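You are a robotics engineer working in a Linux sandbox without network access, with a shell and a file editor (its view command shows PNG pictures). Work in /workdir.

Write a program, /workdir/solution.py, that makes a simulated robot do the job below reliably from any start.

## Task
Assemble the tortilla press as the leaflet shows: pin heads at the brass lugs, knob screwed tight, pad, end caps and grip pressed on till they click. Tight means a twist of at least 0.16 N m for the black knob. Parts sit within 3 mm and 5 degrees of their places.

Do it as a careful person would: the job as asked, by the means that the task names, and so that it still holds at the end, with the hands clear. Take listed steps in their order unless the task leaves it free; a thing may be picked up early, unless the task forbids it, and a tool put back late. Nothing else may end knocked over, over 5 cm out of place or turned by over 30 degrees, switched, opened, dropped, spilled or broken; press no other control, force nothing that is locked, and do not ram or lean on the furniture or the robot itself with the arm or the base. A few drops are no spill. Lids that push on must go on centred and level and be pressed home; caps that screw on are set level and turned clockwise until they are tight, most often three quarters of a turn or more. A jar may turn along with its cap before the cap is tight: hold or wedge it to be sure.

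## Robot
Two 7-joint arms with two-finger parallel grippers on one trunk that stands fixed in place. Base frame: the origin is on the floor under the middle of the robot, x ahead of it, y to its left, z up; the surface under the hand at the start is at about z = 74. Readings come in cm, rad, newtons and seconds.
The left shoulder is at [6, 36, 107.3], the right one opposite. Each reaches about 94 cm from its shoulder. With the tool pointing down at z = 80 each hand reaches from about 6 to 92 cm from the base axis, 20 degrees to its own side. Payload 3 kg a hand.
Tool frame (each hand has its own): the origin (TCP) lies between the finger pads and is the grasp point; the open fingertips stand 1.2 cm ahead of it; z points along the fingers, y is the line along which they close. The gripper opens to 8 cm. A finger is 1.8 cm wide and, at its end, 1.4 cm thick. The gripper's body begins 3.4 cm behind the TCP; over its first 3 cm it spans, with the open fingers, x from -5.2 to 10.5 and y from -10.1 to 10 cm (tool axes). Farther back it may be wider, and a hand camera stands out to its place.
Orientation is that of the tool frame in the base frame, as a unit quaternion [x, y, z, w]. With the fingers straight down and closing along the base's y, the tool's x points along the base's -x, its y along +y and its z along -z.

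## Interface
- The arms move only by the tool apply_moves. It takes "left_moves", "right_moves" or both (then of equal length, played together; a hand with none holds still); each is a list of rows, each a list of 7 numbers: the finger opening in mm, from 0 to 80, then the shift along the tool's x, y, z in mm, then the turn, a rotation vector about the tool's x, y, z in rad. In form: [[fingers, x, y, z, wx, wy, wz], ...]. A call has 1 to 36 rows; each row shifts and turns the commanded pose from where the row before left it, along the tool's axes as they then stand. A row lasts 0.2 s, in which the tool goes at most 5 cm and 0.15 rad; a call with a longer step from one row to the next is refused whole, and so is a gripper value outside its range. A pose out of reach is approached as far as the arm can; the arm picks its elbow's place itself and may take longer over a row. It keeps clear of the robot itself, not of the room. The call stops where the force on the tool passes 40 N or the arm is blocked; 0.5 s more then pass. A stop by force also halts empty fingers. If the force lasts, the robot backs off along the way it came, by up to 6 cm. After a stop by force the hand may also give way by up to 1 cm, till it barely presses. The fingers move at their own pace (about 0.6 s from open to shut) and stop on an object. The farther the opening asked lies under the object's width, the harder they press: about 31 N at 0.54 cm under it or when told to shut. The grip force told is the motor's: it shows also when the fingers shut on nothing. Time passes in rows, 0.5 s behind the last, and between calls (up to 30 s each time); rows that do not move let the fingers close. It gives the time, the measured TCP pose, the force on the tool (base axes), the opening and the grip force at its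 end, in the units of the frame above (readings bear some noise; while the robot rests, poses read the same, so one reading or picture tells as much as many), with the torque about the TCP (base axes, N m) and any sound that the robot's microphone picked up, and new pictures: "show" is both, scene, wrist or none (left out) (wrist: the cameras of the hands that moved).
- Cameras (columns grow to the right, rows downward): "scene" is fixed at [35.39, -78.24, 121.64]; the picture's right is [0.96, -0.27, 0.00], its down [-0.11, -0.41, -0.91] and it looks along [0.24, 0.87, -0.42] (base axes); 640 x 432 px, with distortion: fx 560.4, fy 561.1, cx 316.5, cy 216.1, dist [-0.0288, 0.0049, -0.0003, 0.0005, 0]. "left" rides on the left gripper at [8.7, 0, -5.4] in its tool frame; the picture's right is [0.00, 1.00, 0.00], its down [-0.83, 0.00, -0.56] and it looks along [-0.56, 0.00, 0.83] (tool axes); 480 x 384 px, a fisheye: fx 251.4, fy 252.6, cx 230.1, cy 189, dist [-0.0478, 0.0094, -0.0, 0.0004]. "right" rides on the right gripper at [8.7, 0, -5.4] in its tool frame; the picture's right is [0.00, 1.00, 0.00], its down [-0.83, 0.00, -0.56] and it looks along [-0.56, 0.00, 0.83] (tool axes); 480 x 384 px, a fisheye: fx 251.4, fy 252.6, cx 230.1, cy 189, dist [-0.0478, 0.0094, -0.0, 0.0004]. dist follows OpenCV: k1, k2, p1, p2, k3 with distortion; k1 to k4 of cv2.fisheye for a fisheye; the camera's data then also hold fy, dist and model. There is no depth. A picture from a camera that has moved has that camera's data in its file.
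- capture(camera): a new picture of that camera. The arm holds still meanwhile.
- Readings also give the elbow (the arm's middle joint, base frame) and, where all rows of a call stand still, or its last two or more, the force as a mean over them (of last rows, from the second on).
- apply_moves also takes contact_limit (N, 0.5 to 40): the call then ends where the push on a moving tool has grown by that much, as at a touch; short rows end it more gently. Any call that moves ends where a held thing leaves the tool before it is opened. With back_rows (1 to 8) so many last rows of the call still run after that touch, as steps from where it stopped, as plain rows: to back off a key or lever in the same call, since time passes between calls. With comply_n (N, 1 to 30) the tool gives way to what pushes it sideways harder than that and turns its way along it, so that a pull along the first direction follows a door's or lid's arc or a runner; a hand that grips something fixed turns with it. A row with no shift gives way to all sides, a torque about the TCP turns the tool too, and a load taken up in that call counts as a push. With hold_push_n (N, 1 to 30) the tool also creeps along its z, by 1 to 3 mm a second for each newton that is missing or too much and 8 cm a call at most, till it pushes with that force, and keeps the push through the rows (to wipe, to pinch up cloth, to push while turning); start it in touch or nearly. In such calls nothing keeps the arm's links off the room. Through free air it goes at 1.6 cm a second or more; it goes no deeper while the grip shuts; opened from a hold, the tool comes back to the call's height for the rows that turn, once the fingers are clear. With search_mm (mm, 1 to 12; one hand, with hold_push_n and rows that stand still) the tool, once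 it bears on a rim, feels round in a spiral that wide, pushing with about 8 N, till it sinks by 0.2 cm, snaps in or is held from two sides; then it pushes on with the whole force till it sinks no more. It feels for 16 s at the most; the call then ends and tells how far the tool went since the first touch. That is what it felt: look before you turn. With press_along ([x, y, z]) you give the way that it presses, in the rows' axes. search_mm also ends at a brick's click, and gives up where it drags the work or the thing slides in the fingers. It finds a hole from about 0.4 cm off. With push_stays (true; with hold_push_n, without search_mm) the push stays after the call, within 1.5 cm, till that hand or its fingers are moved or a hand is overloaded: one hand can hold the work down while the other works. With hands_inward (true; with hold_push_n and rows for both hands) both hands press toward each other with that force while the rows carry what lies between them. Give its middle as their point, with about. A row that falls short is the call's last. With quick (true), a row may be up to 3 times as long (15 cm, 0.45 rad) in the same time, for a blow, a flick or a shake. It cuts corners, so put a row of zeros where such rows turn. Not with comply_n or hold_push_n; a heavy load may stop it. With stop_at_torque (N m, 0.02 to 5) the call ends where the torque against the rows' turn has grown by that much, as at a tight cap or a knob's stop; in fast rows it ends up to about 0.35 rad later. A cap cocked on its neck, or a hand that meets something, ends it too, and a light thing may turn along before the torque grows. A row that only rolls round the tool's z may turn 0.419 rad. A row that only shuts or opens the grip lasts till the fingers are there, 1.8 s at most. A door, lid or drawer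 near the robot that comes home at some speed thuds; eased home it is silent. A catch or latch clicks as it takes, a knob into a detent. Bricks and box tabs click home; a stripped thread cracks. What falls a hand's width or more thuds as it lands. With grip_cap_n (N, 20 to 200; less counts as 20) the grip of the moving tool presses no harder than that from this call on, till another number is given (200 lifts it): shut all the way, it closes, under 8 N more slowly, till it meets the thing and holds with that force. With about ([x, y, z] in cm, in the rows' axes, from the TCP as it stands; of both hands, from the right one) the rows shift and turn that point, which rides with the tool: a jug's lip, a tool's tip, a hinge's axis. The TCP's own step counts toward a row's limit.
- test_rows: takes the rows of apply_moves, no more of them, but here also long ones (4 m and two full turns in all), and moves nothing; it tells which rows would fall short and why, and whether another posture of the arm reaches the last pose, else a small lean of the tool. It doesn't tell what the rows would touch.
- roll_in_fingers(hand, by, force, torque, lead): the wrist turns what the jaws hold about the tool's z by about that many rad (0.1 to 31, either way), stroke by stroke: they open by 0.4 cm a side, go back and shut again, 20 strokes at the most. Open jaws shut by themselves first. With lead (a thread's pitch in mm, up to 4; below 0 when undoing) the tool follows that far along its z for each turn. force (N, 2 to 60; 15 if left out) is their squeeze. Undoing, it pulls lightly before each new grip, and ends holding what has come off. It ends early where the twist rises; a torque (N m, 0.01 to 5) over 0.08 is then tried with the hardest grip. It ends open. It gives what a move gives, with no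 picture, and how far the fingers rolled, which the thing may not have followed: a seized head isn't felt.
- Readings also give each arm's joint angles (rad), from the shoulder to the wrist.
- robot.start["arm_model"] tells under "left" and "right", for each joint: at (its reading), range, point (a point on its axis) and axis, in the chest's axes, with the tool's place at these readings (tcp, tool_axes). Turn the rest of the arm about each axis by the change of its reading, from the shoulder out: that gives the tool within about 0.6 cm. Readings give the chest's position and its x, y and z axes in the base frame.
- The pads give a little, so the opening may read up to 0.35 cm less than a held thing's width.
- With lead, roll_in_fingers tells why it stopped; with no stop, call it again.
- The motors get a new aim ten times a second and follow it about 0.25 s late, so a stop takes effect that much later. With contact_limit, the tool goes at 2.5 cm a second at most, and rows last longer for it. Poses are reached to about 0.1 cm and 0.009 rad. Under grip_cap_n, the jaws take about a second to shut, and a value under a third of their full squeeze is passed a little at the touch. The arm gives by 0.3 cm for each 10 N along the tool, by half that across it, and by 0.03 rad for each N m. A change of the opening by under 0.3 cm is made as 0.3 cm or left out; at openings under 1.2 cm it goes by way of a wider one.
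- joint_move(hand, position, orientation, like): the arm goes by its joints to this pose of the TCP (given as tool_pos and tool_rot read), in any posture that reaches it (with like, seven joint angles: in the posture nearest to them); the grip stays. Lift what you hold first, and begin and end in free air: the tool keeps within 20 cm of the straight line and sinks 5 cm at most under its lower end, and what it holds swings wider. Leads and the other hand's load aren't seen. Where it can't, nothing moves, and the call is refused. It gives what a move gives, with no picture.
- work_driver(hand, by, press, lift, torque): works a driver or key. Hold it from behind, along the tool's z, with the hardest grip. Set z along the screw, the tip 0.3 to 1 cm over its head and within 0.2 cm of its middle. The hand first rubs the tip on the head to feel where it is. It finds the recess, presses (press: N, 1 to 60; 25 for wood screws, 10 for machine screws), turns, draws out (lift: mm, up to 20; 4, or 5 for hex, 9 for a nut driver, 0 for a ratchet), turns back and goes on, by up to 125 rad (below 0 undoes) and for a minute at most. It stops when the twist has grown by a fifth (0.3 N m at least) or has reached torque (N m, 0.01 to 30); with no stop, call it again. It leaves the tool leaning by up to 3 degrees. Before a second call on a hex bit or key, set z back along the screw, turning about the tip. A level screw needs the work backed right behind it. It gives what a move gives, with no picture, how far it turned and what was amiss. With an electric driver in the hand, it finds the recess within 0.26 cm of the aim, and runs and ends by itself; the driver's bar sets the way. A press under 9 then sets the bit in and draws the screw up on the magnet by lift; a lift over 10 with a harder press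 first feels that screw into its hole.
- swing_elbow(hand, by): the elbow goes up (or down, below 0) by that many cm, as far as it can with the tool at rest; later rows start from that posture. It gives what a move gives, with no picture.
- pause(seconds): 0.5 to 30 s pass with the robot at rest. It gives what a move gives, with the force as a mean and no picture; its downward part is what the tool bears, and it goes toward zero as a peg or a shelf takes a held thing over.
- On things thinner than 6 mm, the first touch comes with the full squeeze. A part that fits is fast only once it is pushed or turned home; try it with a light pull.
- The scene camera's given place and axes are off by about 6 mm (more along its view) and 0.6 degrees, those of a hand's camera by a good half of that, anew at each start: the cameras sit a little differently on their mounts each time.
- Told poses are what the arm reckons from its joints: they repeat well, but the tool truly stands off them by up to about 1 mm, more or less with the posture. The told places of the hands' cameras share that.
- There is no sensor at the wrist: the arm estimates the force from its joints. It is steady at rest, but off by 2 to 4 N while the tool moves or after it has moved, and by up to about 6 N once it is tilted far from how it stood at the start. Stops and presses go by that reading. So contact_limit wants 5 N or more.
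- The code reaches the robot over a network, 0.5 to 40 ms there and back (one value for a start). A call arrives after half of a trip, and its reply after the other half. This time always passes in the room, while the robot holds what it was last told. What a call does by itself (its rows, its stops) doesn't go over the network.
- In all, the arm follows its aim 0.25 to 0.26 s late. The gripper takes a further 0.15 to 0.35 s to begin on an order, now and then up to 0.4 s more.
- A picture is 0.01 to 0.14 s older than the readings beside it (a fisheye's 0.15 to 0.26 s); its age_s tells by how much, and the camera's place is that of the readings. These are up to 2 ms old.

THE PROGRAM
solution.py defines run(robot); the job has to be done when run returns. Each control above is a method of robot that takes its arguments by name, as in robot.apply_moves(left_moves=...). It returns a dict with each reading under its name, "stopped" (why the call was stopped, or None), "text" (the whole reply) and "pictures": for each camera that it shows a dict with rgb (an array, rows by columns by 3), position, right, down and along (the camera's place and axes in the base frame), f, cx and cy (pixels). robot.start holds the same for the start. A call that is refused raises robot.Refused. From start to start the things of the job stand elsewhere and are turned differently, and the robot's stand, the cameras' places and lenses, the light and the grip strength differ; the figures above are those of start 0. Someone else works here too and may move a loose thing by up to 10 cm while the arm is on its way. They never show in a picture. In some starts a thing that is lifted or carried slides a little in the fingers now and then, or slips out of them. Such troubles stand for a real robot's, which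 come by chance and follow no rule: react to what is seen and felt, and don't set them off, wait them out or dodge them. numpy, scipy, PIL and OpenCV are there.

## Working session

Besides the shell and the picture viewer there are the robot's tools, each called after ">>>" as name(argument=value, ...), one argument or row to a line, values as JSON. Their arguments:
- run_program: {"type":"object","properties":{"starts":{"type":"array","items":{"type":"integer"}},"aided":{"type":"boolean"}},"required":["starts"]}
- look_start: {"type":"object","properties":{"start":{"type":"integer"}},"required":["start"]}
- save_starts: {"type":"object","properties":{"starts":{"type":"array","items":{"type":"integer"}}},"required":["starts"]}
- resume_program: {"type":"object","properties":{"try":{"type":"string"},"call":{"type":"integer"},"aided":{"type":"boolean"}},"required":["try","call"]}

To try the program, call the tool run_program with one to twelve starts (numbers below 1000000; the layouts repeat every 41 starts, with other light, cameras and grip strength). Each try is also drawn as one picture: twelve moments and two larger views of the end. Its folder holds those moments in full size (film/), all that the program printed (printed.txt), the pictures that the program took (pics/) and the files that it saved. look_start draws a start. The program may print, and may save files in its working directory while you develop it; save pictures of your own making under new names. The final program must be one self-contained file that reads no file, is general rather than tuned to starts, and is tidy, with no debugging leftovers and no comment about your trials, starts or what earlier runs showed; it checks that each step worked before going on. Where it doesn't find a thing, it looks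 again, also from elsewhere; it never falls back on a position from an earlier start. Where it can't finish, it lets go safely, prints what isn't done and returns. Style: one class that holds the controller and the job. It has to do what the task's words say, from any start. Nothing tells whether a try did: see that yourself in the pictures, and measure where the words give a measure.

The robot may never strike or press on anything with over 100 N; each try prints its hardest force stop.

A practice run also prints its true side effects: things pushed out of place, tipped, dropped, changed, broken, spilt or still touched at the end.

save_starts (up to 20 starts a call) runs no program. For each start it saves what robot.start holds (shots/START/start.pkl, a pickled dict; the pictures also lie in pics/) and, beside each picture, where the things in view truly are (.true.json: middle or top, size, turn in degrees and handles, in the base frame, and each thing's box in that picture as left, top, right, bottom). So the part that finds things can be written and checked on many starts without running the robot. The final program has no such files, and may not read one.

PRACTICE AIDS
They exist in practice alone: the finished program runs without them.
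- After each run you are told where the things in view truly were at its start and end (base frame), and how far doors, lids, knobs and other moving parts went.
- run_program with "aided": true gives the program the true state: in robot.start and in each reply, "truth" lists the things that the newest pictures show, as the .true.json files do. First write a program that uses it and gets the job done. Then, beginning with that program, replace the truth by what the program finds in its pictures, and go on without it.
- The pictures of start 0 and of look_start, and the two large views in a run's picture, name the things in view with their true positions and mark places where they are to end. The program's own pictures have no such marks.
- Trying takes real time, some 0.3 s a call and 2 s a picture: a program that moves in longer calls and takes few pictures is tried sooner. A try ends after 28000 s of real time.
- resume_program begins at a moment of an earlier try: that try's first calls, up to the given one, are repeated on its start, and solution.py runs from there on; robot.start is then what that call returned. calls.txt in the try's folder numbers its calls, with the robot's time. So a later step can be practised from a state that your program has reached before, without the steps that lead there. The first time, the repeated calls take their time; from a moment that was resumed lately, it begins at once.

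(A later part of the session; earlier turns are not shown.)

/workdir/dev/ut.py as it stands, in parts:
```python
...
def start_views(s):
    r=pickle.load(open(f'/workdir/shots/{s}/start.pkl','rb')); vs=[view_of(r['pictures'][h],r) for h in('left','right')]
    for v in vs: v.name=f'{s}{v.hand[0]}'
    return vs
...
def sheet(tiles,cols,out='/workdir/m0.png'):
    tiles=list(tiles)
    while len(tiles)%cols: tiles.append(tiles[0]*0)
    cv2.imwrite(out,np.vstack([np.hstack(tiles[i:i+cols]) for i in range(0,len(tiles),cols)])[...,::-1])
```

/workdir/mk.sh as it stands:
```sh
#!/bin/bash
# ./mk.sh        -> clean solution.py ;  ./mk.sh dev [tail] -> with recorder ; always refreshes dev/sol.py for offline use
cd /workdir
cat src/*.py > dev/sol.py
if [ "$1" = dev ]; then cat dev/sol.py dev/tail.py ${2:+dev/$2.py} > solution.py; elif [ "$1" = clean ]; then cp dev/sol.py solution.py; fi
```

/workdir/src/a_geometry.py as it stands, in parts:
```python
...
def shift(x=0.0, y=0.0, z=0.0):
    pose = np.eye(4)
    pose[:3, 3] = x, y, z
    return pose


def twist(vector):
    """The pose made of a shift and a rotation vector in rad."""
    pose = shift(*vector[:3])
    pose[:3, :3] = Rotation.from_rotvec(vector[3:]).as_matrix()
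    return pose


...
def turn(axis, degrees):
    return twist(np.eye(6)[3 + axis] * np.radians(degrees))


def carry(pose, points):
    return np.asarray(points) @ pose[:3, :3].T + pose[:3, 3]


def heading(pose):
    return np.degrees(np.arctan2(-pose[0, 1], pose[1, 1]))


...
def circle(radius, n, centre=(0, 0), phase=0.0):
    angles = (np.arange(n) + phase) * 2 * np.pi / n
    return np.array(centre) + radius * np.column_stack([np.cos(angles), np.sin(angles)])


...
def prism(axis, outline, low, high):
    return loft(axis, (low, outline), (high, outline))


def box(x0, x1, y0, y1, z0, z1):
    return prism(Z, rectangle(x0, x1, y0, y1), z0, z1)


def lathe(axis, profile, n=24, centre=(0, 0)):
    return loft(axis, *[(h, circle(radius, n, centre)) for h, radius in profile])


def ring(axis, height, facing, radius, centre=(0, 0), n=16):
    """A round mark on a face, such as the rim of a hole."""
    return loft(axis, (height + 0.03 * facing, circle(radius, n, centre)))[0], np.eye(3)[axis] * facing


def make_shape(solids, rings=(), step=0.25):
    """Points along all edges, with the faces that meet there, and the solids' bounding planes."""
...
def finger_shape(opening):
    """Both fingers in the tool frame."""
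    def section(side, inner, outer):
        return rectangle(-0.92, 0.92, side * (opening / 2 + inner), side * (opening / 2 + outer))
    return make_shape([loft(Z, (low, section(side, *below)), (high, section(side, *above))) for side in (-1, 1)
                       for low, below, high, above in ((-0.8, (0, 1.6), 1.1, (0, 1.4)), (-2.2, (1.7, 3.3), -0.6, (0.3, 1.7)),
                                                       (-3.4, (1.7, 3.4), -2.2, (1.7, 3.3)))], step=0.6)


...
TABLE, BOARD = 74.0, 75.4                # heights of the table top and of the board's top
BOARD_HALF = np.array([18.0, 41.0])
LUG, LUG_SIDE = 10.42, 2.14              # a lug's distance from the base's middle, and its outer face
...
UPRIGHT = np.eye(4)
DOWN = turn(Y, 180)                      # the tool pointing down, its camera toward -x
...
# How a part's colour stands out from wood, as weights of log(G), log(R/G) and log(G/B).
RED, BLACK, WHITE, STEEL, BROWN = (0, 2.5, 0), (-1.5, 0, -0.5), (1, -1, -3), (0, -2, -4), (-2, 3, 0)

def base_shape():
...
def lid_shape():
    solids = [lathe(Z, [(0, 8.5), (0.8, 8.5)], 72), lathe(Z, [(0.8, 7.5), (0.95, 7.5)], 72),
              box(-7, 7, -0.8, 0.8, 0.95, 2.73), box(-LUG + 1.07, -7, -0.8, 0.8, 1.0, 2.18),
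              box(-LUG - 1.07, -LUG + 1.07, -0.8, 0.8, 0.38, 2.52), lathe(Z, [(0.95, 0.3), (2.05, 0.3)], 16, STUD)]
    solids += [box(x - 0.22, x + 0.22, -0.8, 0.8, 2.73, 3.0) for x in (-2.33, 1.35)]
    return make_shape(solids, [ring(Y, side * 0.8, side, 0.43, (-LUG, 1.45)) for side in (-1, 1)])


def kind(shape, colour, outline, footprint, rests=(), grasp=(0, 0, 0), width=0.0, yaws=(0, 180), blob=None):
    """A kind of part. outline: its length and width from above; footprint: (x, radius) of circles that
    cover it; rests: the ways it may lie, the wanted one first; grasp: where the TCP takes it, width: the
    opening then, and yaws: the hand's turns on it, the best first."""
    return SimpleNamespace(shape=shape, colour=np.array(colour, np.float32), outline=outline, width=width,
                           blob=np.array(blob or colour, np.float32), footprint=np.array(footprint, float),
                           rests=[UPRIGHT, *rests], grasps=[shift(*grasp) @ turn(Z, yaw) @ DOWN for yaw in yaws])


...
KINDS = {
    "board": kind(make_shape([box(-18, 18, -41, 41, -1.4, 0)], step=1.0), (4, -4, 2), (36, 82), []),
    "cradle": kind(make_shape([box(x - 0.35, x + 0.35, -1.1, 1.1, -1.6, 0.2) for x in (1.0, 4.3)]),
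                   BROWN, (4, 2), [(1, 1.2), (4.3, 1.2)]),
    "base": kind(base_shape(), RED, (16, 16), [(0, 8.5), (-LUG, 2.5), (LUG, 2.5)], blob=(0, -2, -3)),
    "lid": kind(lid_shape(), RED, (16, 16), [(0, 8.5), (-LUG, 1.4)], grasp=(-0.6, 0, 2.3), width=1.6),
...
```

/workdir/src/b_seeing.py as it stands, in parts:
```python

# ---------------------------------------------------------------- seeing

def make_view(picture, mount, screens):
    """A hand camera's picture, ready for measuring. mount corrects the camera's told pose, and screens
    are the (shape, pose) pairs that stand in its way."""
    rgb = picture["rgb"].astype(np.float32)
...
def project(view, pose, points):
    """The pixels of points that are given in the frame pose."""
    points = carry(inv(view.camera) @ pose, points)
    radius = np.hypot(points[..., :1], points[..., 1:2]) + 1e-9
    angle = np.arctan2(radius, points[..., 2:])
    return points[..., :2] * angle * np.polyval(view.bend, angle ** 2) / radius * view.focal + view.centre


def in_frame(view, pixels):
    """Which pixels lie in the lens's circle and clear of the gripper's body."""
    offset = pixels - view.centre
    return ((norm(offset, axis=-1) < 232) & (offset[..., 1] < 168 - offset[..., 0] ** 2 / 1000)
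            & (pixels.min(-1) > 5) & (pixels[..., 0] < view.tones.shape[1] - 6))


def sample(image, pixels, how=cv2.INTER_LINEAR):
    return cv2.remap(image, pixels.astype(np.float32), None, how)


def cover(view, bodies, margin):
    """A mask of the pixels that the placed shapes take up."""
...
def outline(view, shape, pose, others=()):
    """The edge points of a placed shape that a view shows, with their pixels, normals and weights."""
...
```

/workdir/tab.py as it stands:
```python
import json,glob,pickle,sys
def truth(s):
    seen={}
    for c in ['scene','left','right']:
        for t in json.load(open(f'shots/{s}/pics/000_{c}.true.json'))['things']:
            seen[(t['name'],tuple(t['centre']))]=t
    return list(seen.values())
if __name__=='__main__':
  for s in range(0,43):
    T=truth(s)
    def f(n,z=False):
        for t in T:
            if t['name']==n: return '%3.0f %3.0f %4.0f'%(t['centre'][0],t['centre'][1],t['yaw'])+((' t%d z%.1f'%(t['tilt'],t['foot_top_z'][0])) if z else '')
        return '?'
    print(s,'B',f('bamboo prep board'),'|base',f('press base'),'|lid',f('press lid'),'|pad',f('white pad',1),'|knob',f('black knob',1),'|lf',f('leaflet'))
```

View /workdir/m0.png

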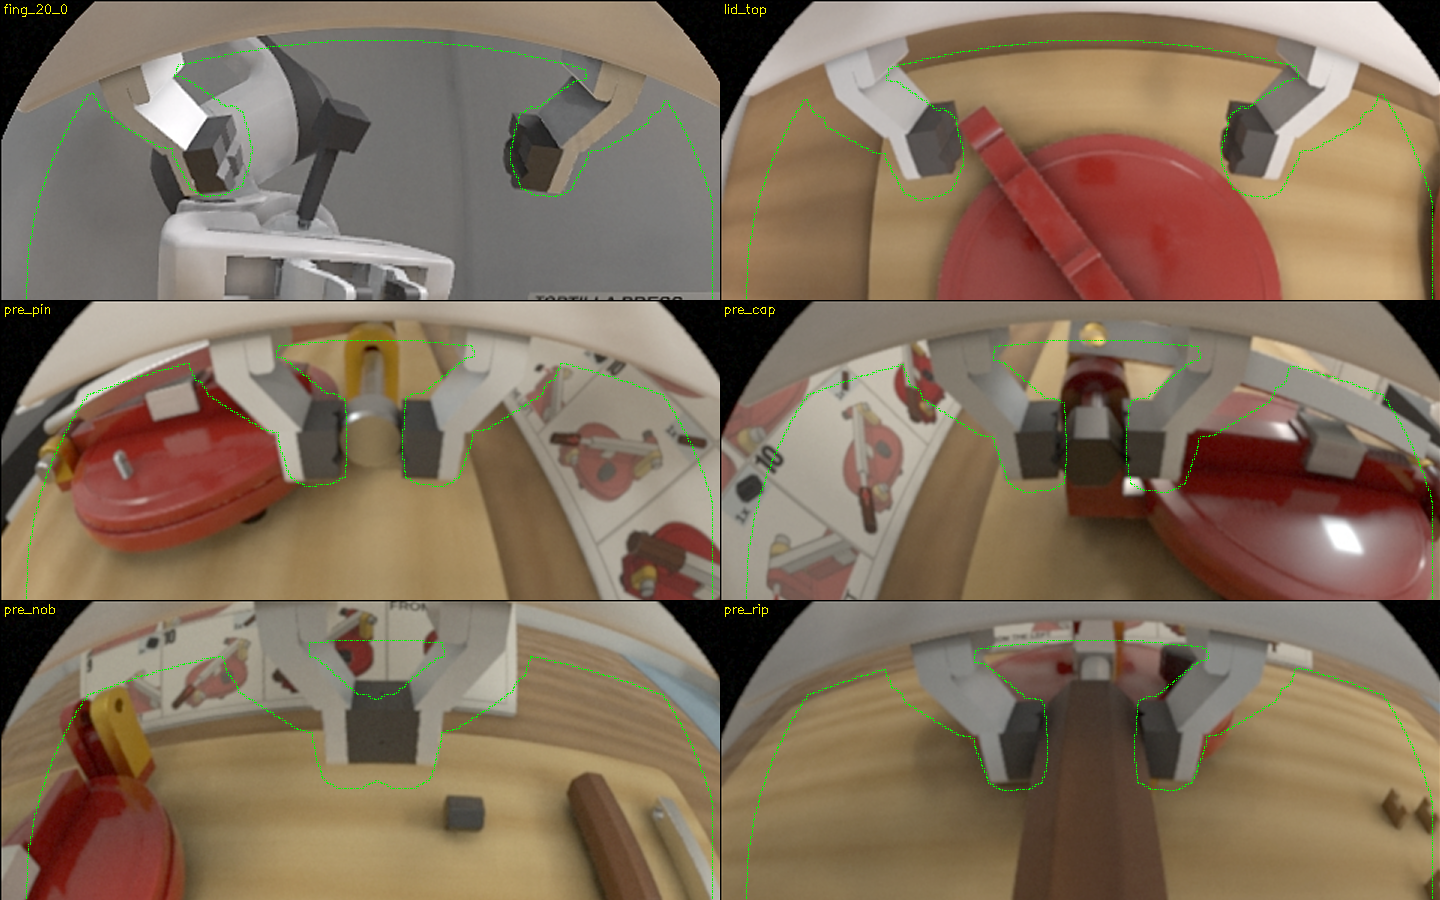

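```bash
cd /workdir; sed -i 's/(-2.2, (1.7, 3.3), -0.6, (0.3, 1.7))/(-2.2, (1.7, 3.0), -0.6, (0.3, 1.7))/; s/(-3.4, (1.7, 3.4), -2.2, (1.7, 3.3))/(-3.4, (1.7, 3.1), -2.2, (1.7, 3.0))/' src/a_geometry.py
cat >> src/b_seeing.py <<'EOF'


def agreement(view, pixels, normals, blur):
    """From -1 to 1: how clearly the picture has an edge with these normals at these pixels."""
    if blur not in view.flows:
        smooth = cv2.GaussianBlur(view.tones, (0, 0), blur)
        across, down = cv2.Sobel(smooth, -1, 1, 0), cv2.Sobel(smooth, -1, 0, 1)
        xx, yy, xy = (across * across).sum(2), (down * down).sum(2), (across * down).sum(2)
        view.flows[blur] = cv2.merge([xx - yy, 2 * xy]) / (xx + yy + 6 * np.median(xx + yy))[..., None]
    doubled = np.column_stack([normals[:, 0] ** 2 - normals[:, 1] ** 2, 2 * normals.prod(1)])
    return (sample(view.flows[blur], pixels) * doubled).sum(-1)


def snap(view, edge, reach):
    """How far along its normal each edge point finds the picture's edge, and how clear that is."""
    steps = np.arange(-reach - 1, reach + 1.1, 0.5)
    line = edge.pixels[:, None] + steps[:, None] * edge.normals[:, None]
    beside = edge.normals[:, None, ::-1] * [-1, 1]
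    profile = sum(sample(view.tones, line + k * beside, cv2.INTER_CUBIC) for k in (-1, 0, 1))
    slope = norm(profile[:, 2:] - profile[:, :-2], axis=2)
    before, here, after, steps = slope[:, :-2], slope[:, 1:-1], slope[:, 2:], steps[2:-2]
    merit = ((here >= before) & (here > after)) * np.sqrt(here) * np.exp(-(steps / reach) ** 2)
    best = np.arange(len(merit)), merit.argmax(1)
    offset = steps[best[1]] + (before - after)[best] / np.minimum((before - 2 * here + after)[best], -1e-3) / 4
    found = edge.pixels + offset[:, None] * edge.normals
    return offset, agreement(view, found[None], edge.normals, 0.7)[0].clip(0) * (merit[best] > 0)


def adjust(views, shape, place, spread, others=(), reaches=(6, 4, 3, 2, 2)):
    """Finds the values that lay a shape's edges on the pictures. place(values, k) is the shape's pose
    in view k; spread tells how far each value may plausibly lie from 0."""
    values, prior = np.zeros(len(spread)), np.diag(1 / np.square(spread))
    for reach in reaches:
        slopes, misses, weights = [np.zeros((0, len(spread)))], [[]], [[]]
        for k, view in enumerate(views):
            edge = outline(view, shape, place(values, k), others)
            if len(edge.points):
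                offset, clarity = snap(view, edge, reach)
                moved = [project(view, place(values + step, k), edge.points) for step in np.eye(len(values)) * 1e-4]
                slopes.append(((np.array(moved) - edge.pixels) * edge.normals).sum(2).T / 1e-4)
                misses.append(offset)
                weights.append(clarity * edge.weights / 12)
        slopes, misses, weights = np.vstack(slopes), np.concatenate(misses), np.concatenate(weights)
        change = np.zeros(len(values))
        for _ in range(5):
            trusted = slopes.T * weights / (1 + ((misses - slopes @ change) * 4 / reach) ** 2)
            change = np.linalg.solve(trusted @ slopes + prior, trusted @ misses - prior @ values)
        values += change
    return values


def judge(views, shape, pose, others=()):
    """A fit: the pose, the share of its edges that the pictures show, and the evidence for it."""
    found = length = 0.0
    for view in views:
        edge = outline(view, shape, pose, others)
        if len(edge.points):
            offset, clarity = snap(view, edge, 2)
            found += edge.weights @ (clarity * np.exp(-offset ** 2 / 3))
            length += edge.weights.sum()
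    return SimpleNamespace(pose=pose, share=found / (length + 15), evidence=found - 0.3 * length)


def refine(views, shape, pose, spread, axes=UPRIGHT, others=()):
    """The fit near a pose. spread holds cm along, then degrees about, the given axes."""
    pivot = shift(*carry(pose, shape.centre)) @ shift(*-axes[:3, 3]) @ axes
    inner = inv(pivot) @ pose
    values = adjust(views, shape, lambda values, k: pivot @ twist(values) @ inner,
                    np.r_[spread[:3], np.radians(spread[3:])], others)
    return judge(views, shape, pivot @ twist(values) @ inner, others)


def search(views, shape, poses, moves, others=()):
    """Each pose shifted by that of the moves which suits the pictures best; the most promising first."""
    results = []
    for pose in poses:
        total, length = np.zeros(len(moves)), 15.0
        for view in views:
            edge = outline(view, shape, pose, others)
            if len(edge.points):
                slopes = np.array([project(view, shift(*step) @ pose, edge.points) - edge.pixels for step in np.eye(3) / 2])
                blur = np.clip(round(0.2 * np.median(norm(slopes, axis=2).max(0)), 0), 1, 2)
                total += agreement(view, edge.pixels + np.tensordot(moves * 2, slopes, 1), edge.normals, blur) @ edge.weights
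                length += edge.weights.sum()
        results.append((total.max() / length, shift(*moves[total.argmax()]) @ pose))
    return [pose for _, pose in sorted(results, key=lambda result: -result[0])]


def lattice(reach, step, axes=np.eye(3)[:2]):
    """Shifts on a square grid in the plane of two axes."""
    ticks = np.arange(-round(reach / step), round(reach / step) + 1) * step
    return np.array(list(product(ticks, ticks))) @ axes


def spots(views, kind, frame, half, step, bodies=()):
    """The likeliest places for a kind of part in the plane of a frame, by its colour and size from above."""
    grid = np.stack(np.meshgrid(*(np.arange(-h, h, step) for h in half), [0], indexing="ij"), -1)[:, :, 0]
    total, weight = np.zeros((2, *grid.shape[:2]))
    for view in views:
        pixels = project(view, frame, grid)
        clear = in_frame(view, pixels) & (sample(cover(view, [*view.screens, *bodies], 2), pixels, cv2.INTER_NEAREST) == 0)
        if clear.any():
            tint = sample(view.tints, pixels) @ kind.colour
            nearness = clear * (30 / norm(carry(frame, grid) - view.camera[:3, 3], axis=-1)) ** 6
            total += nearness * (tint - np.median(tint[clear]))
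            weight += nearness
    known, top = (weight > 0).astype(np.float32), (total / (weight + 1e-9)).astype(np.float32)
    length, width = kind.outline
    band = np.clip(width / 2, 0.8, 2.5)
    ticks = np.arange(-int((length / 2 + 2 * band + width / 4) / step), int((length / 2 + 2 * band + width / 4) / step) + 1) * step
    offsets = np.stack(np.meshgrid(ticks, ticks, [0], indexing="ij"), -1)[:, :, 0]
    best = np.full(top.shape, -9.0)
    for yaw in np.linspace(0, 180, 1 + int(2.5 * (length - width) / band), endpoint=False):
        u, v, _ = np.abs(carry(turn(Z, -yaw), offsets)).transpose(2, 0, 1)
        outside = np.hypot(u, v) - width / 2 if length == width else np.maximum(u - length / 2, v - width / 2)
        means = []
        for zone in ((outside <= 0) & (outside > -2 * band), (outside > 0) & (outside < band)):
            amount, share = (cv2.filter2D(image, -1, zone / zone.sum(), borderType=cv2.BORDER_CONSTANT) for image in (top, known))
            means.append((amount / np.maximum(share, 0.05), share.clip(0, 0.7) / 0.7))
        best = np.maximum(best, (means[0][0] - means[1][0]) * means[0][1] * means[1][1])
    size = 2 * int(max(width, 0.4 * length) / step / 2 + 2) + 1
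    peaks = np.argwhere(best == cv2.dilate(best, np.ones((size, size))))
    peaks = sorted(peaks, key=lambda peak: -best[tuple(peak)])
    return [(best[tuple(peak)], carry(frame, grid[tuple(peak)])) for peak in peaks[:8]]
EOF
python3 - <<'EOF'
s=open('/workdir/src/a_geometry.py').read()
s=s.replace("yaws=(0, 180), blob=None):","yaws=(0, 180)):").replace("""                           blob=np.array(blob or colour, np.float32), footprint=np.array(footprint, float),
                           rests=[UPRIGHT, *rests], grasps""","""                           footprint=np.array(footprint, float), rests=[UPRIGHT, *rests],
                           grasps""")
s=s.replace("""kind(base_shape(), RED, (16, 16), [(0, 8.5), (-LUG, 2.5), (LUG, 2.5)], blob=(0, -2, -3))""","""kind(base_shape(), STEEL, (16, 16), [(0, 8.5), (-LUG, 2.5), (LUG, 2.5)])""").replace("(4, -4, 2), (36, 82)","(4, -4, 2), (82, 36)")
open('/workdir/src/a_geometry.py','w').write(s)
EOF
./mk.sh lib
cat >> dev/ut.py <<'EOF'
import os; os.chdir('/workdir')
from tab import truth
NAMES={'board':'bamboo prep board','base':'press base','lid':'press lid','lever':'press lever','grip':'wooden grip','knob':'black knob','pad':'white pad','pin':'steel pin','cap':'black end cap'}
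def things(T,name): return [t for t in T if t['name']==NAMES[name]]
EOF
cat > dev/t2.py <<'EOF'
from ut import *
K=KINDS['board']; T=[]
for s in range(41):
    vs=start_views(s); t0=time.time()
    sp=spots(vs,K,shift(60,0,BOARD),(50,70),.7)
    t=things(truth(s),'board')[0]
    t1=time.time()
    ps=search(vs,K.shape,[shift(*sp[0][1])@turn(Z,y) for y in np.arange(-10,10.1,1)],lattice(3,.3))
    f=refine(vs,K.shape,ps[0],(2,2,.01,.01,.01,2))
    print(s,'%.2f'%sp[0][0],(sp[0][1]-t['centre'])[:2],(f.pose[:3,3]-t['centre'])[:2],'%.1f'%(heading(f.pose)-t['yaw']-90),'sh %.2f'%f.share,'%.1f %.1f'%(t1-t0,time.time()-t1))
EOF
cd dev; python3 t2.py
```

```text
0 1.75 [0.5 0.3] [ 0.35 -0.02] -0.4 sh 0.78 0.6 0.2
1 1.70 [ 0.  -0.4] [-0.49  0.36] -1.0 sh 0.48 0.6 0.2
2 1.45 [  0.3 -15.8] [  0.13 -17.13] 0.4 sh 0.47 0.5 0.2
3 1.58 [-0.2  0. ] [ 0.33 -0.02] -0.2 sh 0.74 0.5 0.2
4 1.63 [0.8 0. ] [0.38 0.13] -0.2 sh 0.46 0.5 0.2
5 1.64 [-0.1 -0.3] [-0.23 -0.32] -0.6 sh 0.62 0.5 0.2
6 1.76 [  0.  -23.5] [  0.07 -20.89] 0.3 sh 0.45 0.5 0.3
7 1.67 [  0.  -12.1] [  0.11 -13.86] -0.3 sh 0.54 0.6 0.2
8 2.19 [-0.1  0.4] [-0.07  0.26] -0.0 sh 0.53 0.6 0.3
9 1.38 [  1.  -26.4] [ -0.19 -23.64] 0.9 sh 0.37 0.5 0.2
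10 1.27 [-5.1 -1.2] [-2.31  0.38] 0.0 sh 0.41 0.5 0.2
11 1.77 [  1.2 -18.3] [  0.42 -18.79] 0.4 sh 0.46 0.6 0.2
12 1.69 [ 0.2 -0.4] [0.28 0.31] -0.6 sh 0.56 0.5 0.2
13 1.67 [-0.4 -0.3] [-0.75  0.01] -0.4 sh 0.60 0.6 0.2
14 1.44 [21.5  5.8] [18.4   3.93] -2.7 sh 0.19 0.6 0.3
15 1.85 [ -0.3 -14.4] [ -0.12 -14.76] -0.0 sh 0.42 0.6 0.2
16 1.46 [  0.3 -13.8] [ -0.21 -10.8 ] 0.3 sh 0.35 0.6 0.2
17 1.45 [ -0.3 -21.2] [ -0.62 -17.46] -0.5 sh 0.49 0.5 0.3
18 1.66 [ -0.1 -14.9] [ -0.07 -16.84] 0.5 sh 0.59 0.5 0.2
19 1.70 [ -0.1 -12.4] [ 0.18 -9.13] -0.6 sh 0.39 0.5 0.2
20 1.84 [-0.6  0. ] [-0.38  0.24] 0.4 sh 0.59 0.5 0.2
21 1.37 [  0.6 -15.7] [  0.49 -15.9 ] -0.0 sh 0.44 0.5 0.2
22 1.96 [0.  0.2] [-0.13  0.13] 0.9 sh 0.53 0.6 0.3
23 1.72 [  0.8 -20.2] [  0.06 -19.94] 0.6 sh 0.43 0.6 0.2
24 1.83 [  0.  -15.6] [ -0.26 -12.02] 0.6 sh 0.50 0.6 0.2
25 1.33 [  0.5 -22.2] [  0.05 -21.66] -0.5 sh 0.43 0.5 0.2
26 1.61 [ 0.2 -0.3] [-0.15 -0.46] -0.6 sh 0.68 0.5 0.2
27 1.61 [ -0.1 -17.3] [ -0.   -18.84] -0.2 sh 0.61 0.5 0.2
28 2.10 [0.  0.2] [-0.17  0.14] 0.1 sh 0.68 0.5 0.2
29 1.52 [0.2 0.1] [-0.18  0.21] -0.4 sh 0.59 0.5 0.2
30 1.62 [  0.  -15.7] [  0.04 -17.07] 0.3 sh 0.58 0.5 0.2
31 1.60 [-0.4 -0.6] [-0.49 -0.13] -0.2 sh 0.62 0.5 0.2
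32 1.82 [  0.8 -14.5] [ -0.43 -12.  ] -0.1 sh 0.39 0.6 0.2
33 1.67 [ -1.4 -30.4] [ -0.85 -28.11] -0.1 sh 0.41 0.5 0.2
34 1.24 [-1.1  0.3] [-0.65  0.24] 0.1 sh 0.78 0.5 0.1
35 1.59 [0.3 0.3] [0.09 0.38] -0.0 sh 0.54 0.5 0.2
36 1.58 [ 0.6 -0.7] [ 0.09 -0.08] -0.2 sh 0.46 0.5 0.2
37 1.28 [ -0.3 -16.1] [ -0.23 -17.42] -0.3 sh 0.45 0.6 0.2
38 1.37 [  0.2 -18.1] [  0.19 -20.34] 0.2 sh 0.50 0.6 0.2
39 1.52 [-0.6 -0.2] [-0.48 -0.38] 0.1 sh 0.81 0.5 0.2
40 1.84 [  0.8 -17. ] [  0.56 -18.84] 0.3 sh 0.51 0.6 0.3
```

```bash
cd /workdir; cat > dev/t3.py <<'EOF'
from ut import *
def top(views,frame,half,step,col=None):
    grid=np.stack(np.meshgrid(*(np.arange(-h,h,step) for h in half),[0],indexing="ij"),-1)[:,:,0]
    tot=0;w=0
    for v in views:
        px=project(v,frame,grid); c=in_frame(v,px)&(sample(cover(v,v.screens,2),px,cv2.INTER_NEAREST)==0)
        n=c*(30/norm(carry(frame,grid)-v.camera[:3,3],axis=-1))**6
        if col is None: val=sample(v.rgb,px)*1.
        else:
            t=sample(v.tints,px)@np.array(col,np.float32); val=np.repeat((128+50*(t-np.median(t[c])))[...,None],3,2)
        tot=tot+n[...,None]*val; w=w+n
    return (tot/(w[...,None]+1e-9)).clip(0,255).astype(np.uint8)[::-1,::-1]
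T=[]
for s in (2,6,9,10,14,33):
    vs=start_views(s)
    T+=[top(vs,shift(60,0,BOARD),(50,70),.4),top(vs,shift(60,0,BOARD),(50,70),.4,(4,-4,2))]
sheet(T,4)
EOF
cd dev; python3 t3.py
```

```text
(no output)
```

View /workdir/m0.png

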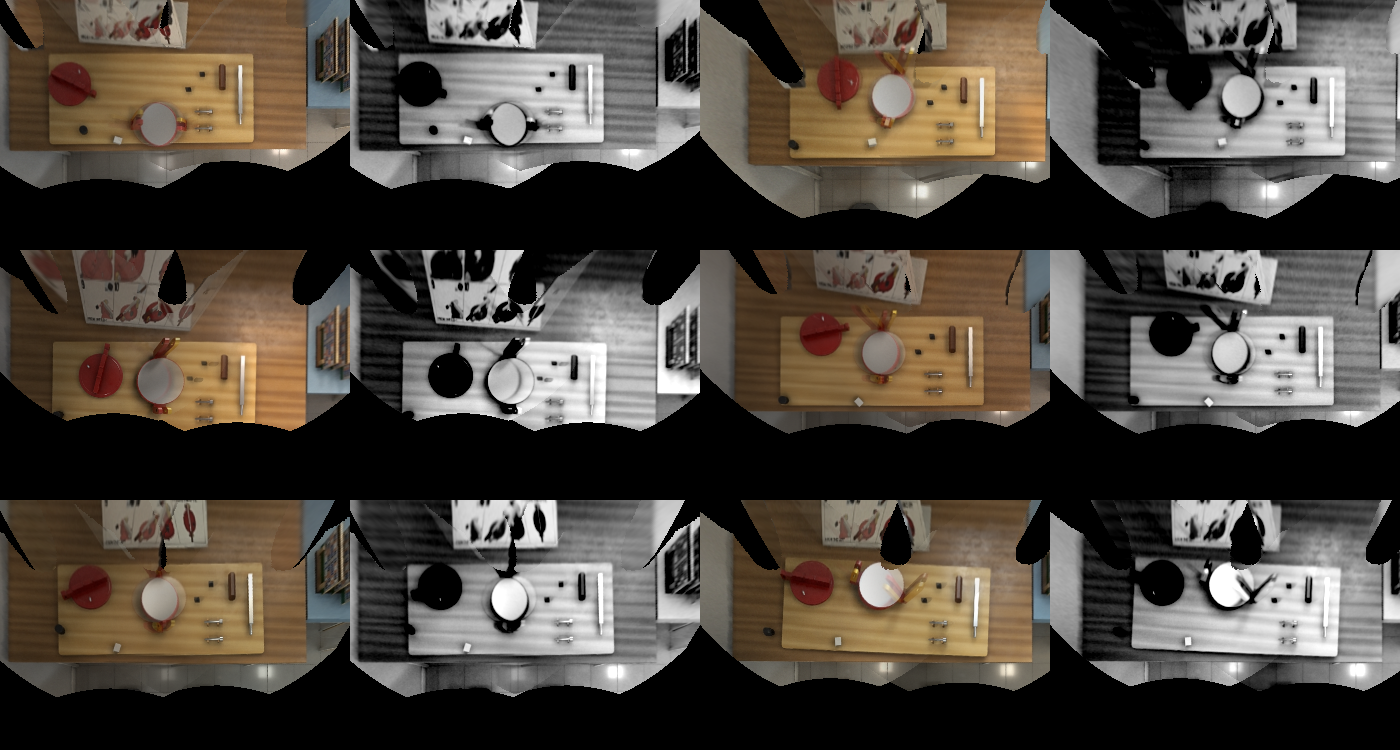

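```bash
cd /workdir; cat > dev/t2.py <<'EOF'
from ut import *
K=KINDS['board']; T=[]
VS=[start_views(s) for s in range(43)]
for col in [(3,5,2),(3,4,0),(3,4,3),(3,3.5,-1)]:
  K.colour=np.array(col,np.float32); E=[];R=[]
  for s,vs in enumerate(VS):
    sp=spots(vs,K,shift(60,0,BOARD),(40,70),1.)
    t=things(truth(s),'board')[0]
    E.append(norm((sp[0][1]-t['centre'])[:2])); R.append(sp[1][0]/sp[0][0])
  print(col,np.sort(E)[-6:],np.sort(R)[-4:])
EOF
cd dev; python3 t2.py
```

```text
Traceback (most recent call last):
  File "/workdir/dev/t2.py", line 9, in <module>
    E.append(norm((sp[0][1]-t['centre'])[:2])); R.append(sp[1][0]/sp[0][0])
                                                         ~~^^^
IndexError: list index out of range
```

```bash
cd /workdir; sed -i 's/R.append(sp\[1\]\[0\]\/sp\[0\]\[0\])/R.append(sp[0][0])/; s/np.sort(R)\[-4:\]/np.sort(R)[:4]/' dev/t2.py; cd dev; python3 t2.py
```

```text
(3, 5, 2) [22.11 24.31 41.4  43.02 43.34 44.1 ] [0.8  0.8  0.82 0.87]
(3, 4, 0) [16.41 17.31 18.52 19.01 19.5  20.28] [0.71 0.71 0.72 0.78]
(3, 4, 3) [21.3  21.5  22.11 24.31 41.4  43.34] [0.88 0.88 0.89 0.92]
(3, 3.5, -1) [1.12 1.12 1.36 1.43 1.44 1.55] [0.66 0.68 0.71 0.78]
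```

```bash
cd /workdir; python3 - <<'EOF'
s=open('/workdir/src/a_geometry.py').read()
a=s.index('def kind(shape')
s=s[:a]+'''def kind(shape, colour, outline, footprint, rests, grasp=(0, 0, 0), width=0.0, yaws=(0, 180)):
    """A kind of part. outline: its length and width from above; footprint: (x, radius) of circles that
    cover it; rests: (height, roll, pitch) of the ways it may lie, the wanted one first; grasp: where the
    TCP takes it, width: the opening then, and yaws: the hand's turns on it, the best first."""
    return SimpleNamespace(
        shape=shape, colour=np.array(colour, np.float32), outline=outline, footprint=np.array(footprint, float),
        rests=[shift(z=height) @ turn(X, roll) @ turn(Y, pitch) for height, roll, pitch in rests],
        grasps=[shift(*grasp) @ turn(Z, yaw) @ DOWN for yaw in yaws], width=width)


KINDS = {
    "board": kind(make_shape([box(-18, 18, -41, 41, -1.4, 0)], step=1.0), PALE, (82, 36), [], [(0, 0, 0)]),
    "cradle": kind(make_shape([box(x - 0.35, x + 0.35, -1.1, 1.1, -1.6, 0.2) for x in (1.0, 4.3)]),
                   BROWN, (4, 2), [(1, 1.2), (4.3, 1.2)], [(1.6, 0, 0)]),
    "base": kind(base_shape(), STEEL, (16, 16), [(0, 8.5), (-LUG, 2.5), (LUG, 2.5)], [(0, 0, 0)]),
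    "lid": kind(lid_shape(), RED, (16, 16), [(0, 8.5), (-LUG, 1.4)], [(0, 0, 0)], (-0.6, 0, 2.3), 1.6),
    "pin": kind(make_shape([lathe(X, [(-1.1, 0.9), (0, 0.9)]), lathe(X, [(0, 0.38), (5.3, 0.38), (5.8, 0.17)])]),
                STEEL, (7, 1.1), [(-0.5, 1.1), (2, 0.8), (4.8, 1)], [(1.6, 0, 0), (0.9, 0, 5.6), (1.1, 0, -90)],
                (-0.95, 0, 0), 1.7),
    "cap": kind(make_shape([prism(X, circle(0.924, 6), -0.9, 0.9)], [ring(X, 0.9, 1, 0.4)], 0.15),
                BLACK, (1.9, 1.9), [(0, 1.3)], [(0.8, 0, 0), (0.9, 0, 90), (0.9, 0, -90)],
                (-0.15, 0, 0.5), 1.72, (180, 0)),
    "pad": kind(make_shape([box(-1.5, 1.5, -1.15, 1.15, 1.25, 1.8), box(-1.5, 1.5, -1.15, -0.85, 0, 1.25),
                            box(-1.5, 1.5, 0.85, 1.15, 0, 1.25)], step=0.2),
                WHITE, (2.8, 2.8), [(0, 1.9)], [(0, 0, 0), (1.15, 90, 0), (1.8, 180, 0), (1.5, 0, 90)],
                (0, 0, 1.7), 2.25),
    "knob": kind(make_shape([lathe(Z, [(0.7, 1.57), (2.55, 1.57), (2.8, 1.35)]), lathe(Z, [(0, 1.0), (0.7, 1.0)])],
                            [ring(Z, 0, -1, 0.35)]),
                 BLACK, (3.2, 3.2), [(0, 1.8)], [(0, 0, 0), (1.57, 90, 0), (2.8, 180, 0)],
                 (0, 0, 2.0), 3.17, range(0, 360, 30)),
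    "lever": kind(make_shape([box(-7.4, 11.4, -0.8, 0.8, -0.8, 0.8), lathe(X, [(-11.4, 0.3), (-11, 0.55), (-7.4, 0.55)])],
                             [ring(Y, side * 0.8, side, 0.43, (LUG, 0)) for side in (-1, 1)]),
                  STEEL, (22, 1.8), [(x, 1.6) for x in np.linspace(-10.4, 10.4, 9)], [(0.8, 0, 0), (0.8, 90, 0)],
                  (3.0, 0, 0.55), 1.58),
    "grip": kind(make_shape([prism(X, circle(1.407, 8, phase=0.5), -4.25, 4.25)], [ring(X, 4.25, 1, 0.6)]),
                 BROWN, (8.5, 2.7), [(-3, 1.9), (0, 1.9), (3, 1.9)], [(1.3, 0, 0), (4.25, 0, 90), (4.25, 0, -90)],
                 (0.5, 0, 0.3), 2.57),
}
KIT = {"base": 1, "lid": 1, "lever": 1, "grip": 1, "knob": 1, "pad": 1, "pin": 2, "cap": 2}
'''
s=s.replace("RED, BLACK, WHITE, STEEL, BROWN = (0, 2.5, 0), (-1.5, 0, -0.5), (1, -1, -3), (0, -2, -4), (-2, 3, 0)",
"RED, BLACK, WHITE = (0, 2.5, 0), (-1.5, 0, -0.5), (1, -1, -3)\nSTEEL, BROWN, PALE = (0, -2, -4), (-2, 3, 0), (3, 3.5, -1)")
open('/workdir/src/a_geometry.py','w').write(s)
s=open('/workdir/src/b_seeing.py').read()
s=s.replace("size = 2 * int(max(width, 0.4 * length) / step / 2 + 2) + 1","size = 2 * int(min(max(width, 0.4 * length), 10) / step / 2 + 2) + 1")
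s+='''

def on_board(board, point):
    return (np.abs(carry(inv(board), point)[:2]) < BOARD_HALF).all()


def settle(views, kind, point, ground, others=()):
    """The best fit of a part that lies about at a point, among all its ways to lie and turn."""
    shape, starts = kind.shape, []
    eye = min((view.camera[:3, 3] for view in views), key=lambda eye: norm(eye - point))
    for rest, yaw in product(kind.rests, np.linspace(0, 360, int(max(18, 8 * min(shape.radius, 15))), endpoint=False)):
        lying = shift(z=ground) @ turn(Z, yaw) @ rest
        centre = carry(lying, shape.centre)
        starts.append(shift(*(eye + (point - eye) * (centre - eye)[Z] / (point - eye)[Z] - centre)) @ lying)
    reach = 1.1 + 0.12 * min(shape.radius, 15)
    likely = search(views, shape, starts, lattice(reach, reach / 7), others)
    fits = [refine(views, shape, pose, LYING, others=others) for pose in likely[:12 if shape.radius < 5 else 4]]
    return max(fits, key=lambda fit: fit.evidence)
'''
s=s.replace("# ---------------------------------------------------------------- seeing\n","""# ---------------------------------------------------------------- seeing

LYING = (1, 1, 0.1, 0.3, 0.3, 8)         # how far a part on the board may lie from a first guess

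""")
open('/workdir/src/b_seeing.py','w').write(s)
EOF
./mk.sh lib
cat >> dev/ut.py <<'EOF'
def err(name,pose,T):
    """error of the centre and of yaw against the nearest true thing"""
    c=carry(pose,KINDS[name].shape.centre); ts=things(T,name)
    if not ts: return None,None,None
    t=min(ts,key=lambda t:norm(c-t['centre'])); ax=pose[:3,0]
    return c-t['centre'],(np.degrees(np.arctan2(ax[1],ax[0]))-t['yaw']-90+180)%360-180,t
def restof(name,pose): return int(np.argmax([r[2,:3]@pose[2,:3] for r in KINDS[name].rests]))
EOF
cat > dev/t2.py <<'EOF'
from ut import *
for s in range(int(sys.argv[1]),int(sys.argv[2])):
    vs=start_views(s); T=truth(s); t0=time.time(); K=KINDS['board']
    f=max((settle(vs,K,p,BOARD) for r,p in spots(vs,K,shift(60,0,BOARD),(40,70),1.)[:2]),key=lambda f:f.evidence)
    board=f.pose; e,y,_=err('board',board,T); line=f'{s} board {norm(e[:2]):.1f} {(y+90)%180-90:.1f} {f.share:.2f}'
    bodies=[]
    for name,n in KIT.items():
        K=KINDS[name]; h=carry(K.rests[0],K.shape.centre)[2]
        sp=spots(vs,K,board@shift(z=h*(.6 if name=='base' else 1)),BOARD_HALF+6,.25 if K.shape.radius<8 else .4,bodies)[:n+1]
        fits=[(settle(vs,K,p,BOARD if on_board(board,p) else TABLE,bodies),r) for r,p in sp]
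        line+=f' |{name}'
        for f,r in fits:
            e,y,t=err(name,f.pose,T)
            line+=f' [{r:.1f} {f.share:.2f}'+(f' e{norm(e[:2]):.1f} y{y:.0f} r{restof(name,f.pose)}]' if e is not None and norm(e)<3 else ' X]')
        fits.sort(key=lambda fr:-fr[0].share*fr[1])
        bodies+=[(K.shape,f.pose) for f,r in fits[:n]]
    print(line,'%.0fs'%(time.time()-t0),flush=True)
EOF
cd dev; export OMP_NUM_THREADS=1 OPENBLAS_NUM_THREADS=1; python3 t2.py 0 5 > /tmp/a.txt & python3 t2.py 5 10 > /tmp/b.txt; wait; cat /tmp/a.txt /tmp/b.txt
```

```text
0 board 0.3 -0.3 0.82 |base [2.0 0.64 e0.3 y0 r0] [0.4 0.19 X] |lid [1.7 0.54 e0.5 y0 r0] [0.2 0.16 X] |lever [1.0 0.66 e0.1 y-1 r0] [0.7 0.35 X] |grip [1.5 0.72 e0.3 y179 r0] [1.2 0.42 X] |knob [1.2 0.63 e0.4 y-59 r0] [1.0 0.24 X] |pad [1.5 0.61 e0.6 y2 r1] [0.8 0.28 X] |pin [1.2 0.50 e0.3 y179 r0] [1.1 0.52 e0.2 y179 r0] [0.6 0.28 X] |cap [1.4 0.50 e0.3 y99 r0] [1.3 0.51 e0.4 y100 r0] [0.6 0.28 X] 23s
1 board 0.6 -0.9 0.49 |base [2.1 0.48 e0.9 y1 r0] [0.5 0.15 X] |lid [1.5 0.48 e0.2 y0 r0] [0.2 0.21 X] |lever [1.3 0.55 e0.6 y-0 r1] [0.8 0.38 X] |grip [1.8 0.65 e0.7 y0 r0] [1.0 0.38 X] |knob [0.9 0.21 X] [0.8 0.23 X] |pad [1.4 0.57 e0.4 y0 r0] [0.9 0.25 X] |pin [1.2 0.41 e0.3 y5 r0] [1.0 0.37 e0.6 y-179 r0] [0.9 0.25 X] |cap [1.4 0.36 e0.8 y85 r0] [0.6 0.41 X] [0.5 0.41 X] 22s
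2 board 0.1 0.3 0.71 |base [2.0 0.60 e0.3 y-0 r0] [0.8 0.15 X] |lid [1.6 0.48 e0.3 y1 r0] [0.2 0.13 X] |lever [1.3 0.57 e0.4 y-1 r1] [0.8 0.44 X] |grip [2.1 0.32 X] [1.5 0.70 e0.4 y0 r0] |knob [1.5 0.66 e0.4 y-79 r0] [1.0 0.31 X] |pad [1.6 0.62 e0.4 y-175 r0] [0.8 0.29 X] |pin [1.1 0.43 e0.4 y180 r0] [1.0 0.49 e0.3 y179 r0] [0.7 0.31 X] |cap [1.4 0.48 e0.4 y98 r0] [1.4 0.46 e0.5 y79 r0] [1.0 0.22 X] 24s
3 board 0.4 -0.2 0.78 |base [2.2 0.61 e0.4 y-0 r0] [0.7 0.15 X] |lid [1.7 0.46 e0.4 y-0 r0] [0.1 0.14 X] |lever [1.3 0.60 e0.2 y-0 r1] [0.8 0.43 X] |grip [1.6 0.40 X] [1.6 0.70 e0.2 y-1 r0] |knob [1.4 0.64 e0.3 y96 r0] [1.1 0.35 X] |pad [1.4 0.46 e0.3 y-176 r1] [0.9 0.38 X] |pin [1.2 0.49 e0.4 y177 r1] [1.1 0.48 e0.2 y179 r0] [0.8 0.31 X] |cap [1.3 0.49 e0.3 y-80 r0] [1.3 0.51 e0.3 y-80 r0] [1.0 0.20 X] 23s
4 board 0.4 -0.3 0.51 |base [1.9 0.40 e0.2 y-2 r0] [0.5 0.15 X] |lid [1.9 0.41 e0.4 y-1 r0] [0.2 0.14 X] |lever [0.9 0.57 e0.4 y-1 r0] [0.8 0.38 X] |grip [1.4 0.51 e0.3 y0 r0] [0.9 0.24 X] |knob [1.0 0.58 e0.7 y89 r1] [0.8 0.21 X] |pad [1.4 0.66 e0.2 y178 r0] [1.0 0.22 X] |pin [1.1 0.42 e0.7 y179 r1] [1.0 0.39 e0.5 y-179 r0] [0.9 0.20 X] |cap [1.1 0.31 e0.1 y83 r0] [1.0 0.31 e0.2 y82 r0] [0.6 0.34 X] 19s
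5 board 0.3 -0.3 0.67 |base [1.9 0.54 e0.6 y-1 r0] [0.6 0.22 X] |lid [2.0 0.48 e0.6 y-0 r0] [0.2 0.09 X] |lever [0.9 0.61 e0.7 y-0 r1] [0.9 0.38 X] |grip [1.6 0.67 e0.8 y0 r0] [0.8 0.23 X] |knob [1.5 0.49 e0.3 y-144 r0] [0.9 0.16 X] |pad [1.3 0.49 e0.4 y-169 r1] [0.7 0.31 X] |pin [1.1 0.45 e0.5 y180 r0] [0.9 0.40 e0.1 y179 r1] [0.7 0.28 X] |cap [1.3 0.39 e0.6 y-79 r0] [1.3 0.40 e0.7 y-79 r0] [0.9 0.21 X] 26s
6 board 0.7 0.4 0.59 |base [1.8 0.41 e0.9 y-4 r0] [0.6 0.20 X] |lid [1.3 0.37 e0.8 y-0 r0] [0.2 0.15 X] |lever [1.3 0.67 e0.8 y-1 r0] [1.0 0.54 X] |grip [1.5 0.63 e0.9 y-0 r0] [0.9 0.39 X] |knob [1.2 0.58 e0.8 y-168 r0] [0.9 0.20 X] |pad [1.2 0.40 e0.6 y-2 r0] [1.2 0.42 X] |pin [1.0 0.43 e0.6 y179 r1] [0.9 0.39 e0.8 y179 r0] [0.8 0.44 X] |cap [1.3 0.34 e1.2 y101 r0] [1.2 0.33 e1.1 y101 r0] [0.6 0.30 X] 23s
7 board 0.3 0.1 0.71 |base [1.9 0.61 e0.1 y-1 r0] [0.4 0.15 X] |lid [1.8 0.53 e0.4 y0 r0] [0.1 0.14 X] |lever [1.3 0.68 e0.2 y0 r1] [0.8 0.35 X] |grip [1.6 0.61 e0.2 y-179 r0] [0.8 0.28 X] |knob [1.4 0.71 e0.4 y-30 r0] [1.0 0.20 X] |pad [1.0 0.29 X] [0.7 0.25 X] |pin [1.0 0.41 e0.1 y-180 r0] [0.9 0.42 e0.2 y179 r0] [0.7 0.49 X] |cap [1.4 0.41 e0.2 y99 r0] [1.3 0.40 e0.0 y-81 r0] [0.5 0.27 X] 23s
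8 board 0.4 -0.8 0.61 |base [2.0 0.60 e0.5 y-0 r0] [0.7 0.15 X] |lid [1.9 0.57 e0.2 y-1 r0] [0.2 0.14 X] |lever [1.1 0.47 X] [1.1 0.59 e0.3 y-0 r0] |grip [1.6 0.61 e0.7 y180 r0] [1.2 0.52 X] |knob [1.3 0.59 e0.5 y-153 r0] [1.0 0.20 X] |pad [1.4 0.47 e0.4 y-2 r0] [0.6 0.39 X] |pin [1.1 0.47 e0.4 y178 r1] [0.9 0.34 X] [0.8 0.46 e0.6 y175 r0] |cap [1.4 0.45 e0.7 y-81 r0] [1.3 0.42 e0.8 y-81 r0] [0.7 0.24 X] 22s
9 board 0.3 0.2 0.69 |base [1.9 0.46 e1.1 y1 r0] [0.6 0.18 X] |lid [1.8 0.58 e0.9 y-0 r0] [0.1 0.10 X] |lever [1.4 0.67 e0.2 y-0 r0] [0.7 0.38 X] |grip [1.7 0.60 e0.3 y-0 r0] [0.7 0.24 X] |knob [1.2 0.61 e0.9 y53 r0] [0.9 0.23 X] |pad [0.7 0.27 X] [0.6 0.29 X] |pin [1.1 0.37 e0.3 y-180 r0] [0.8 0.41 X] [0.8 0.39 X] |cap [1.1 0.32 e0.2 y101 r0] [0.9 0.28 e0.2 y81 r0] [0.5 0.28 X] 20s
```

```bash
cd /workdir; sed -n '/^def run/,$p' runs/018_start22/solution.py | head -90; cat runs/018_start22/log.txt | cut -c1-170 | head -70; cat runs/018_start22/printed.txt | head -20
```

```text
def run(robot):
    x=X(robot); L,R='left','right'
    c,by=x.T('press base'); B,_=x.T('bamboo prep board')
    sg=-1 if abs((by+180)%360-180)<90 else 1
    h=R; x.go(L,[40,32,102],down(0))
    def lug(c,by,z): return np.array([*(c+yawR(by)@[10.42*sg,0,0])[:2],75.4+(6.0 if sg>0 else 3.8)+z])
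    ty=(by+90)%180-90; off=ty-by
    x.over(h,lug(c,by,0),down(ty),z=92,op=70); x.grip(h,0)
    x.go(h,lug(c,by,.9),step=.3,tag='lift')
    def leg(c0,y0,c1,y1):
        n=int(np.ceil(max(np.linalg.norm(c1-c0)/1.,abs(y1-y0)/4.))); rows=[]; p0,R0=lug(c0,y0,.9),down(y0+off)
        for i in range(1,n+1):
            p1,R1=lug(c0+(c1-c0)*i/n,y0+(y1-y0)*i/n,.9),down(y0+(y1-y0)*i/n+off)
            rows.append([0,*(R0.T@(p1-p0)*10),*Rot.from_matrix(R0.T@R1).as_rotvec()]); p0,R0=p1,R1
        x.call(h,[[float(v) for v in r] for r in rows],contact_limit=25); x.cmd[h]=(p0,R0)
        log('leg',c1[:2].round(1),round(y1),'F',x.last[h+'_contact_force'],'T',x.last[h+'_ft_torque'],x.last[h+'_opening'],(x.pose(h)[0]-p0).round(2))
        x.snap(h,'leg'); x.T('press base',fresh=1)
        if x.last['stopped']: raise SystemExit
    g=B+[-5,-2,0]; g[2]=c[2]; d=60 if sg<0 else -60
    m=g+[5,0,0]
    leg(c,by,m,by); leg(m,by,m,by+d); leg(m,by+d,g,by+d); leg(g,by+d,g+[3,2,0],by+d*.3); leg(g+[3,2,0],by+d*.3,g+[5,0,0],by+d*.3); leg(g+[5,0,0],by+d*.3,g,by+d*1.4)
    x.go(h,lug(g,by+d*1.4,0),step=.3,tag='down'); x.grip(h,70); x.up(h,95); x.snap(h,'end'); x.T('press base',fresh=1)
press base [73.8, -5.9, 79.3] 78.0 0
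bamboo prep board [65.3, -4.4, 75.5] -90.0 0
grip 0 4.3
lift at [63.6  -3.8  81.96] err [-0.01 -0.07 -0.34] F [1.5, -0.3, -8.7]
leg [65.3 -6.4] 168 F [0.6, 0.0, -10.1] T [0.2, 0.49, 0.02] 4.28 [ 0.   -0.05 -0.11]
press base [65.6, -6.5, 79.4] 78.0 1
leg [65.3 -6.4] 108 F [-0.8, 0.9, -12.0] T [1.08, 0.35, 0.09] 4.29 [ 0.07 -0.03 -0.1 ]
press base [65.6, -6.7, 79.6] 18.0 0
leg [60.3 -6.4] 108 F [-0.1, -0.3, -11.6] T [1.25, 0.39, -0.07] 4.29 [ 0.15 -0.   -0.08]
press base [60.5, -6.8, 79.6] 18.0 0
leg [63.3 -4.4] 150 F [0.1, 0.9, -12.1] T [0.59, 1.12, -0.04] 4.29 [ 0.19 -0.07 -0.01]
press base [63.8, -4.7, 79.7] 60.0 0
leg [65.3 -6.4] 150 F [0.0, 1.4, -12.3] T [0.5, 1.08, 0.03] 4.29 [ 0.17 -0.07 -0.02]
press base [65.8, -6.7, 79.7] 60.0 0
leg [60.3 -6.4] 84 F [-0.5, -0.6, -10.6] T [1.31, -0.03, -0.08] 4.3 [ 0.22 -0.01 -0.04]
press base [60.6, -6.8, 79.7] -6.0 0
down at [61.66  3.93 81.89] err [ 0.27 -0.03  0.49] F [2.0, -0.5, 2.5]
grip 70 7.0
press base [60.7, -6.7, 79.3] -6.0 0
```

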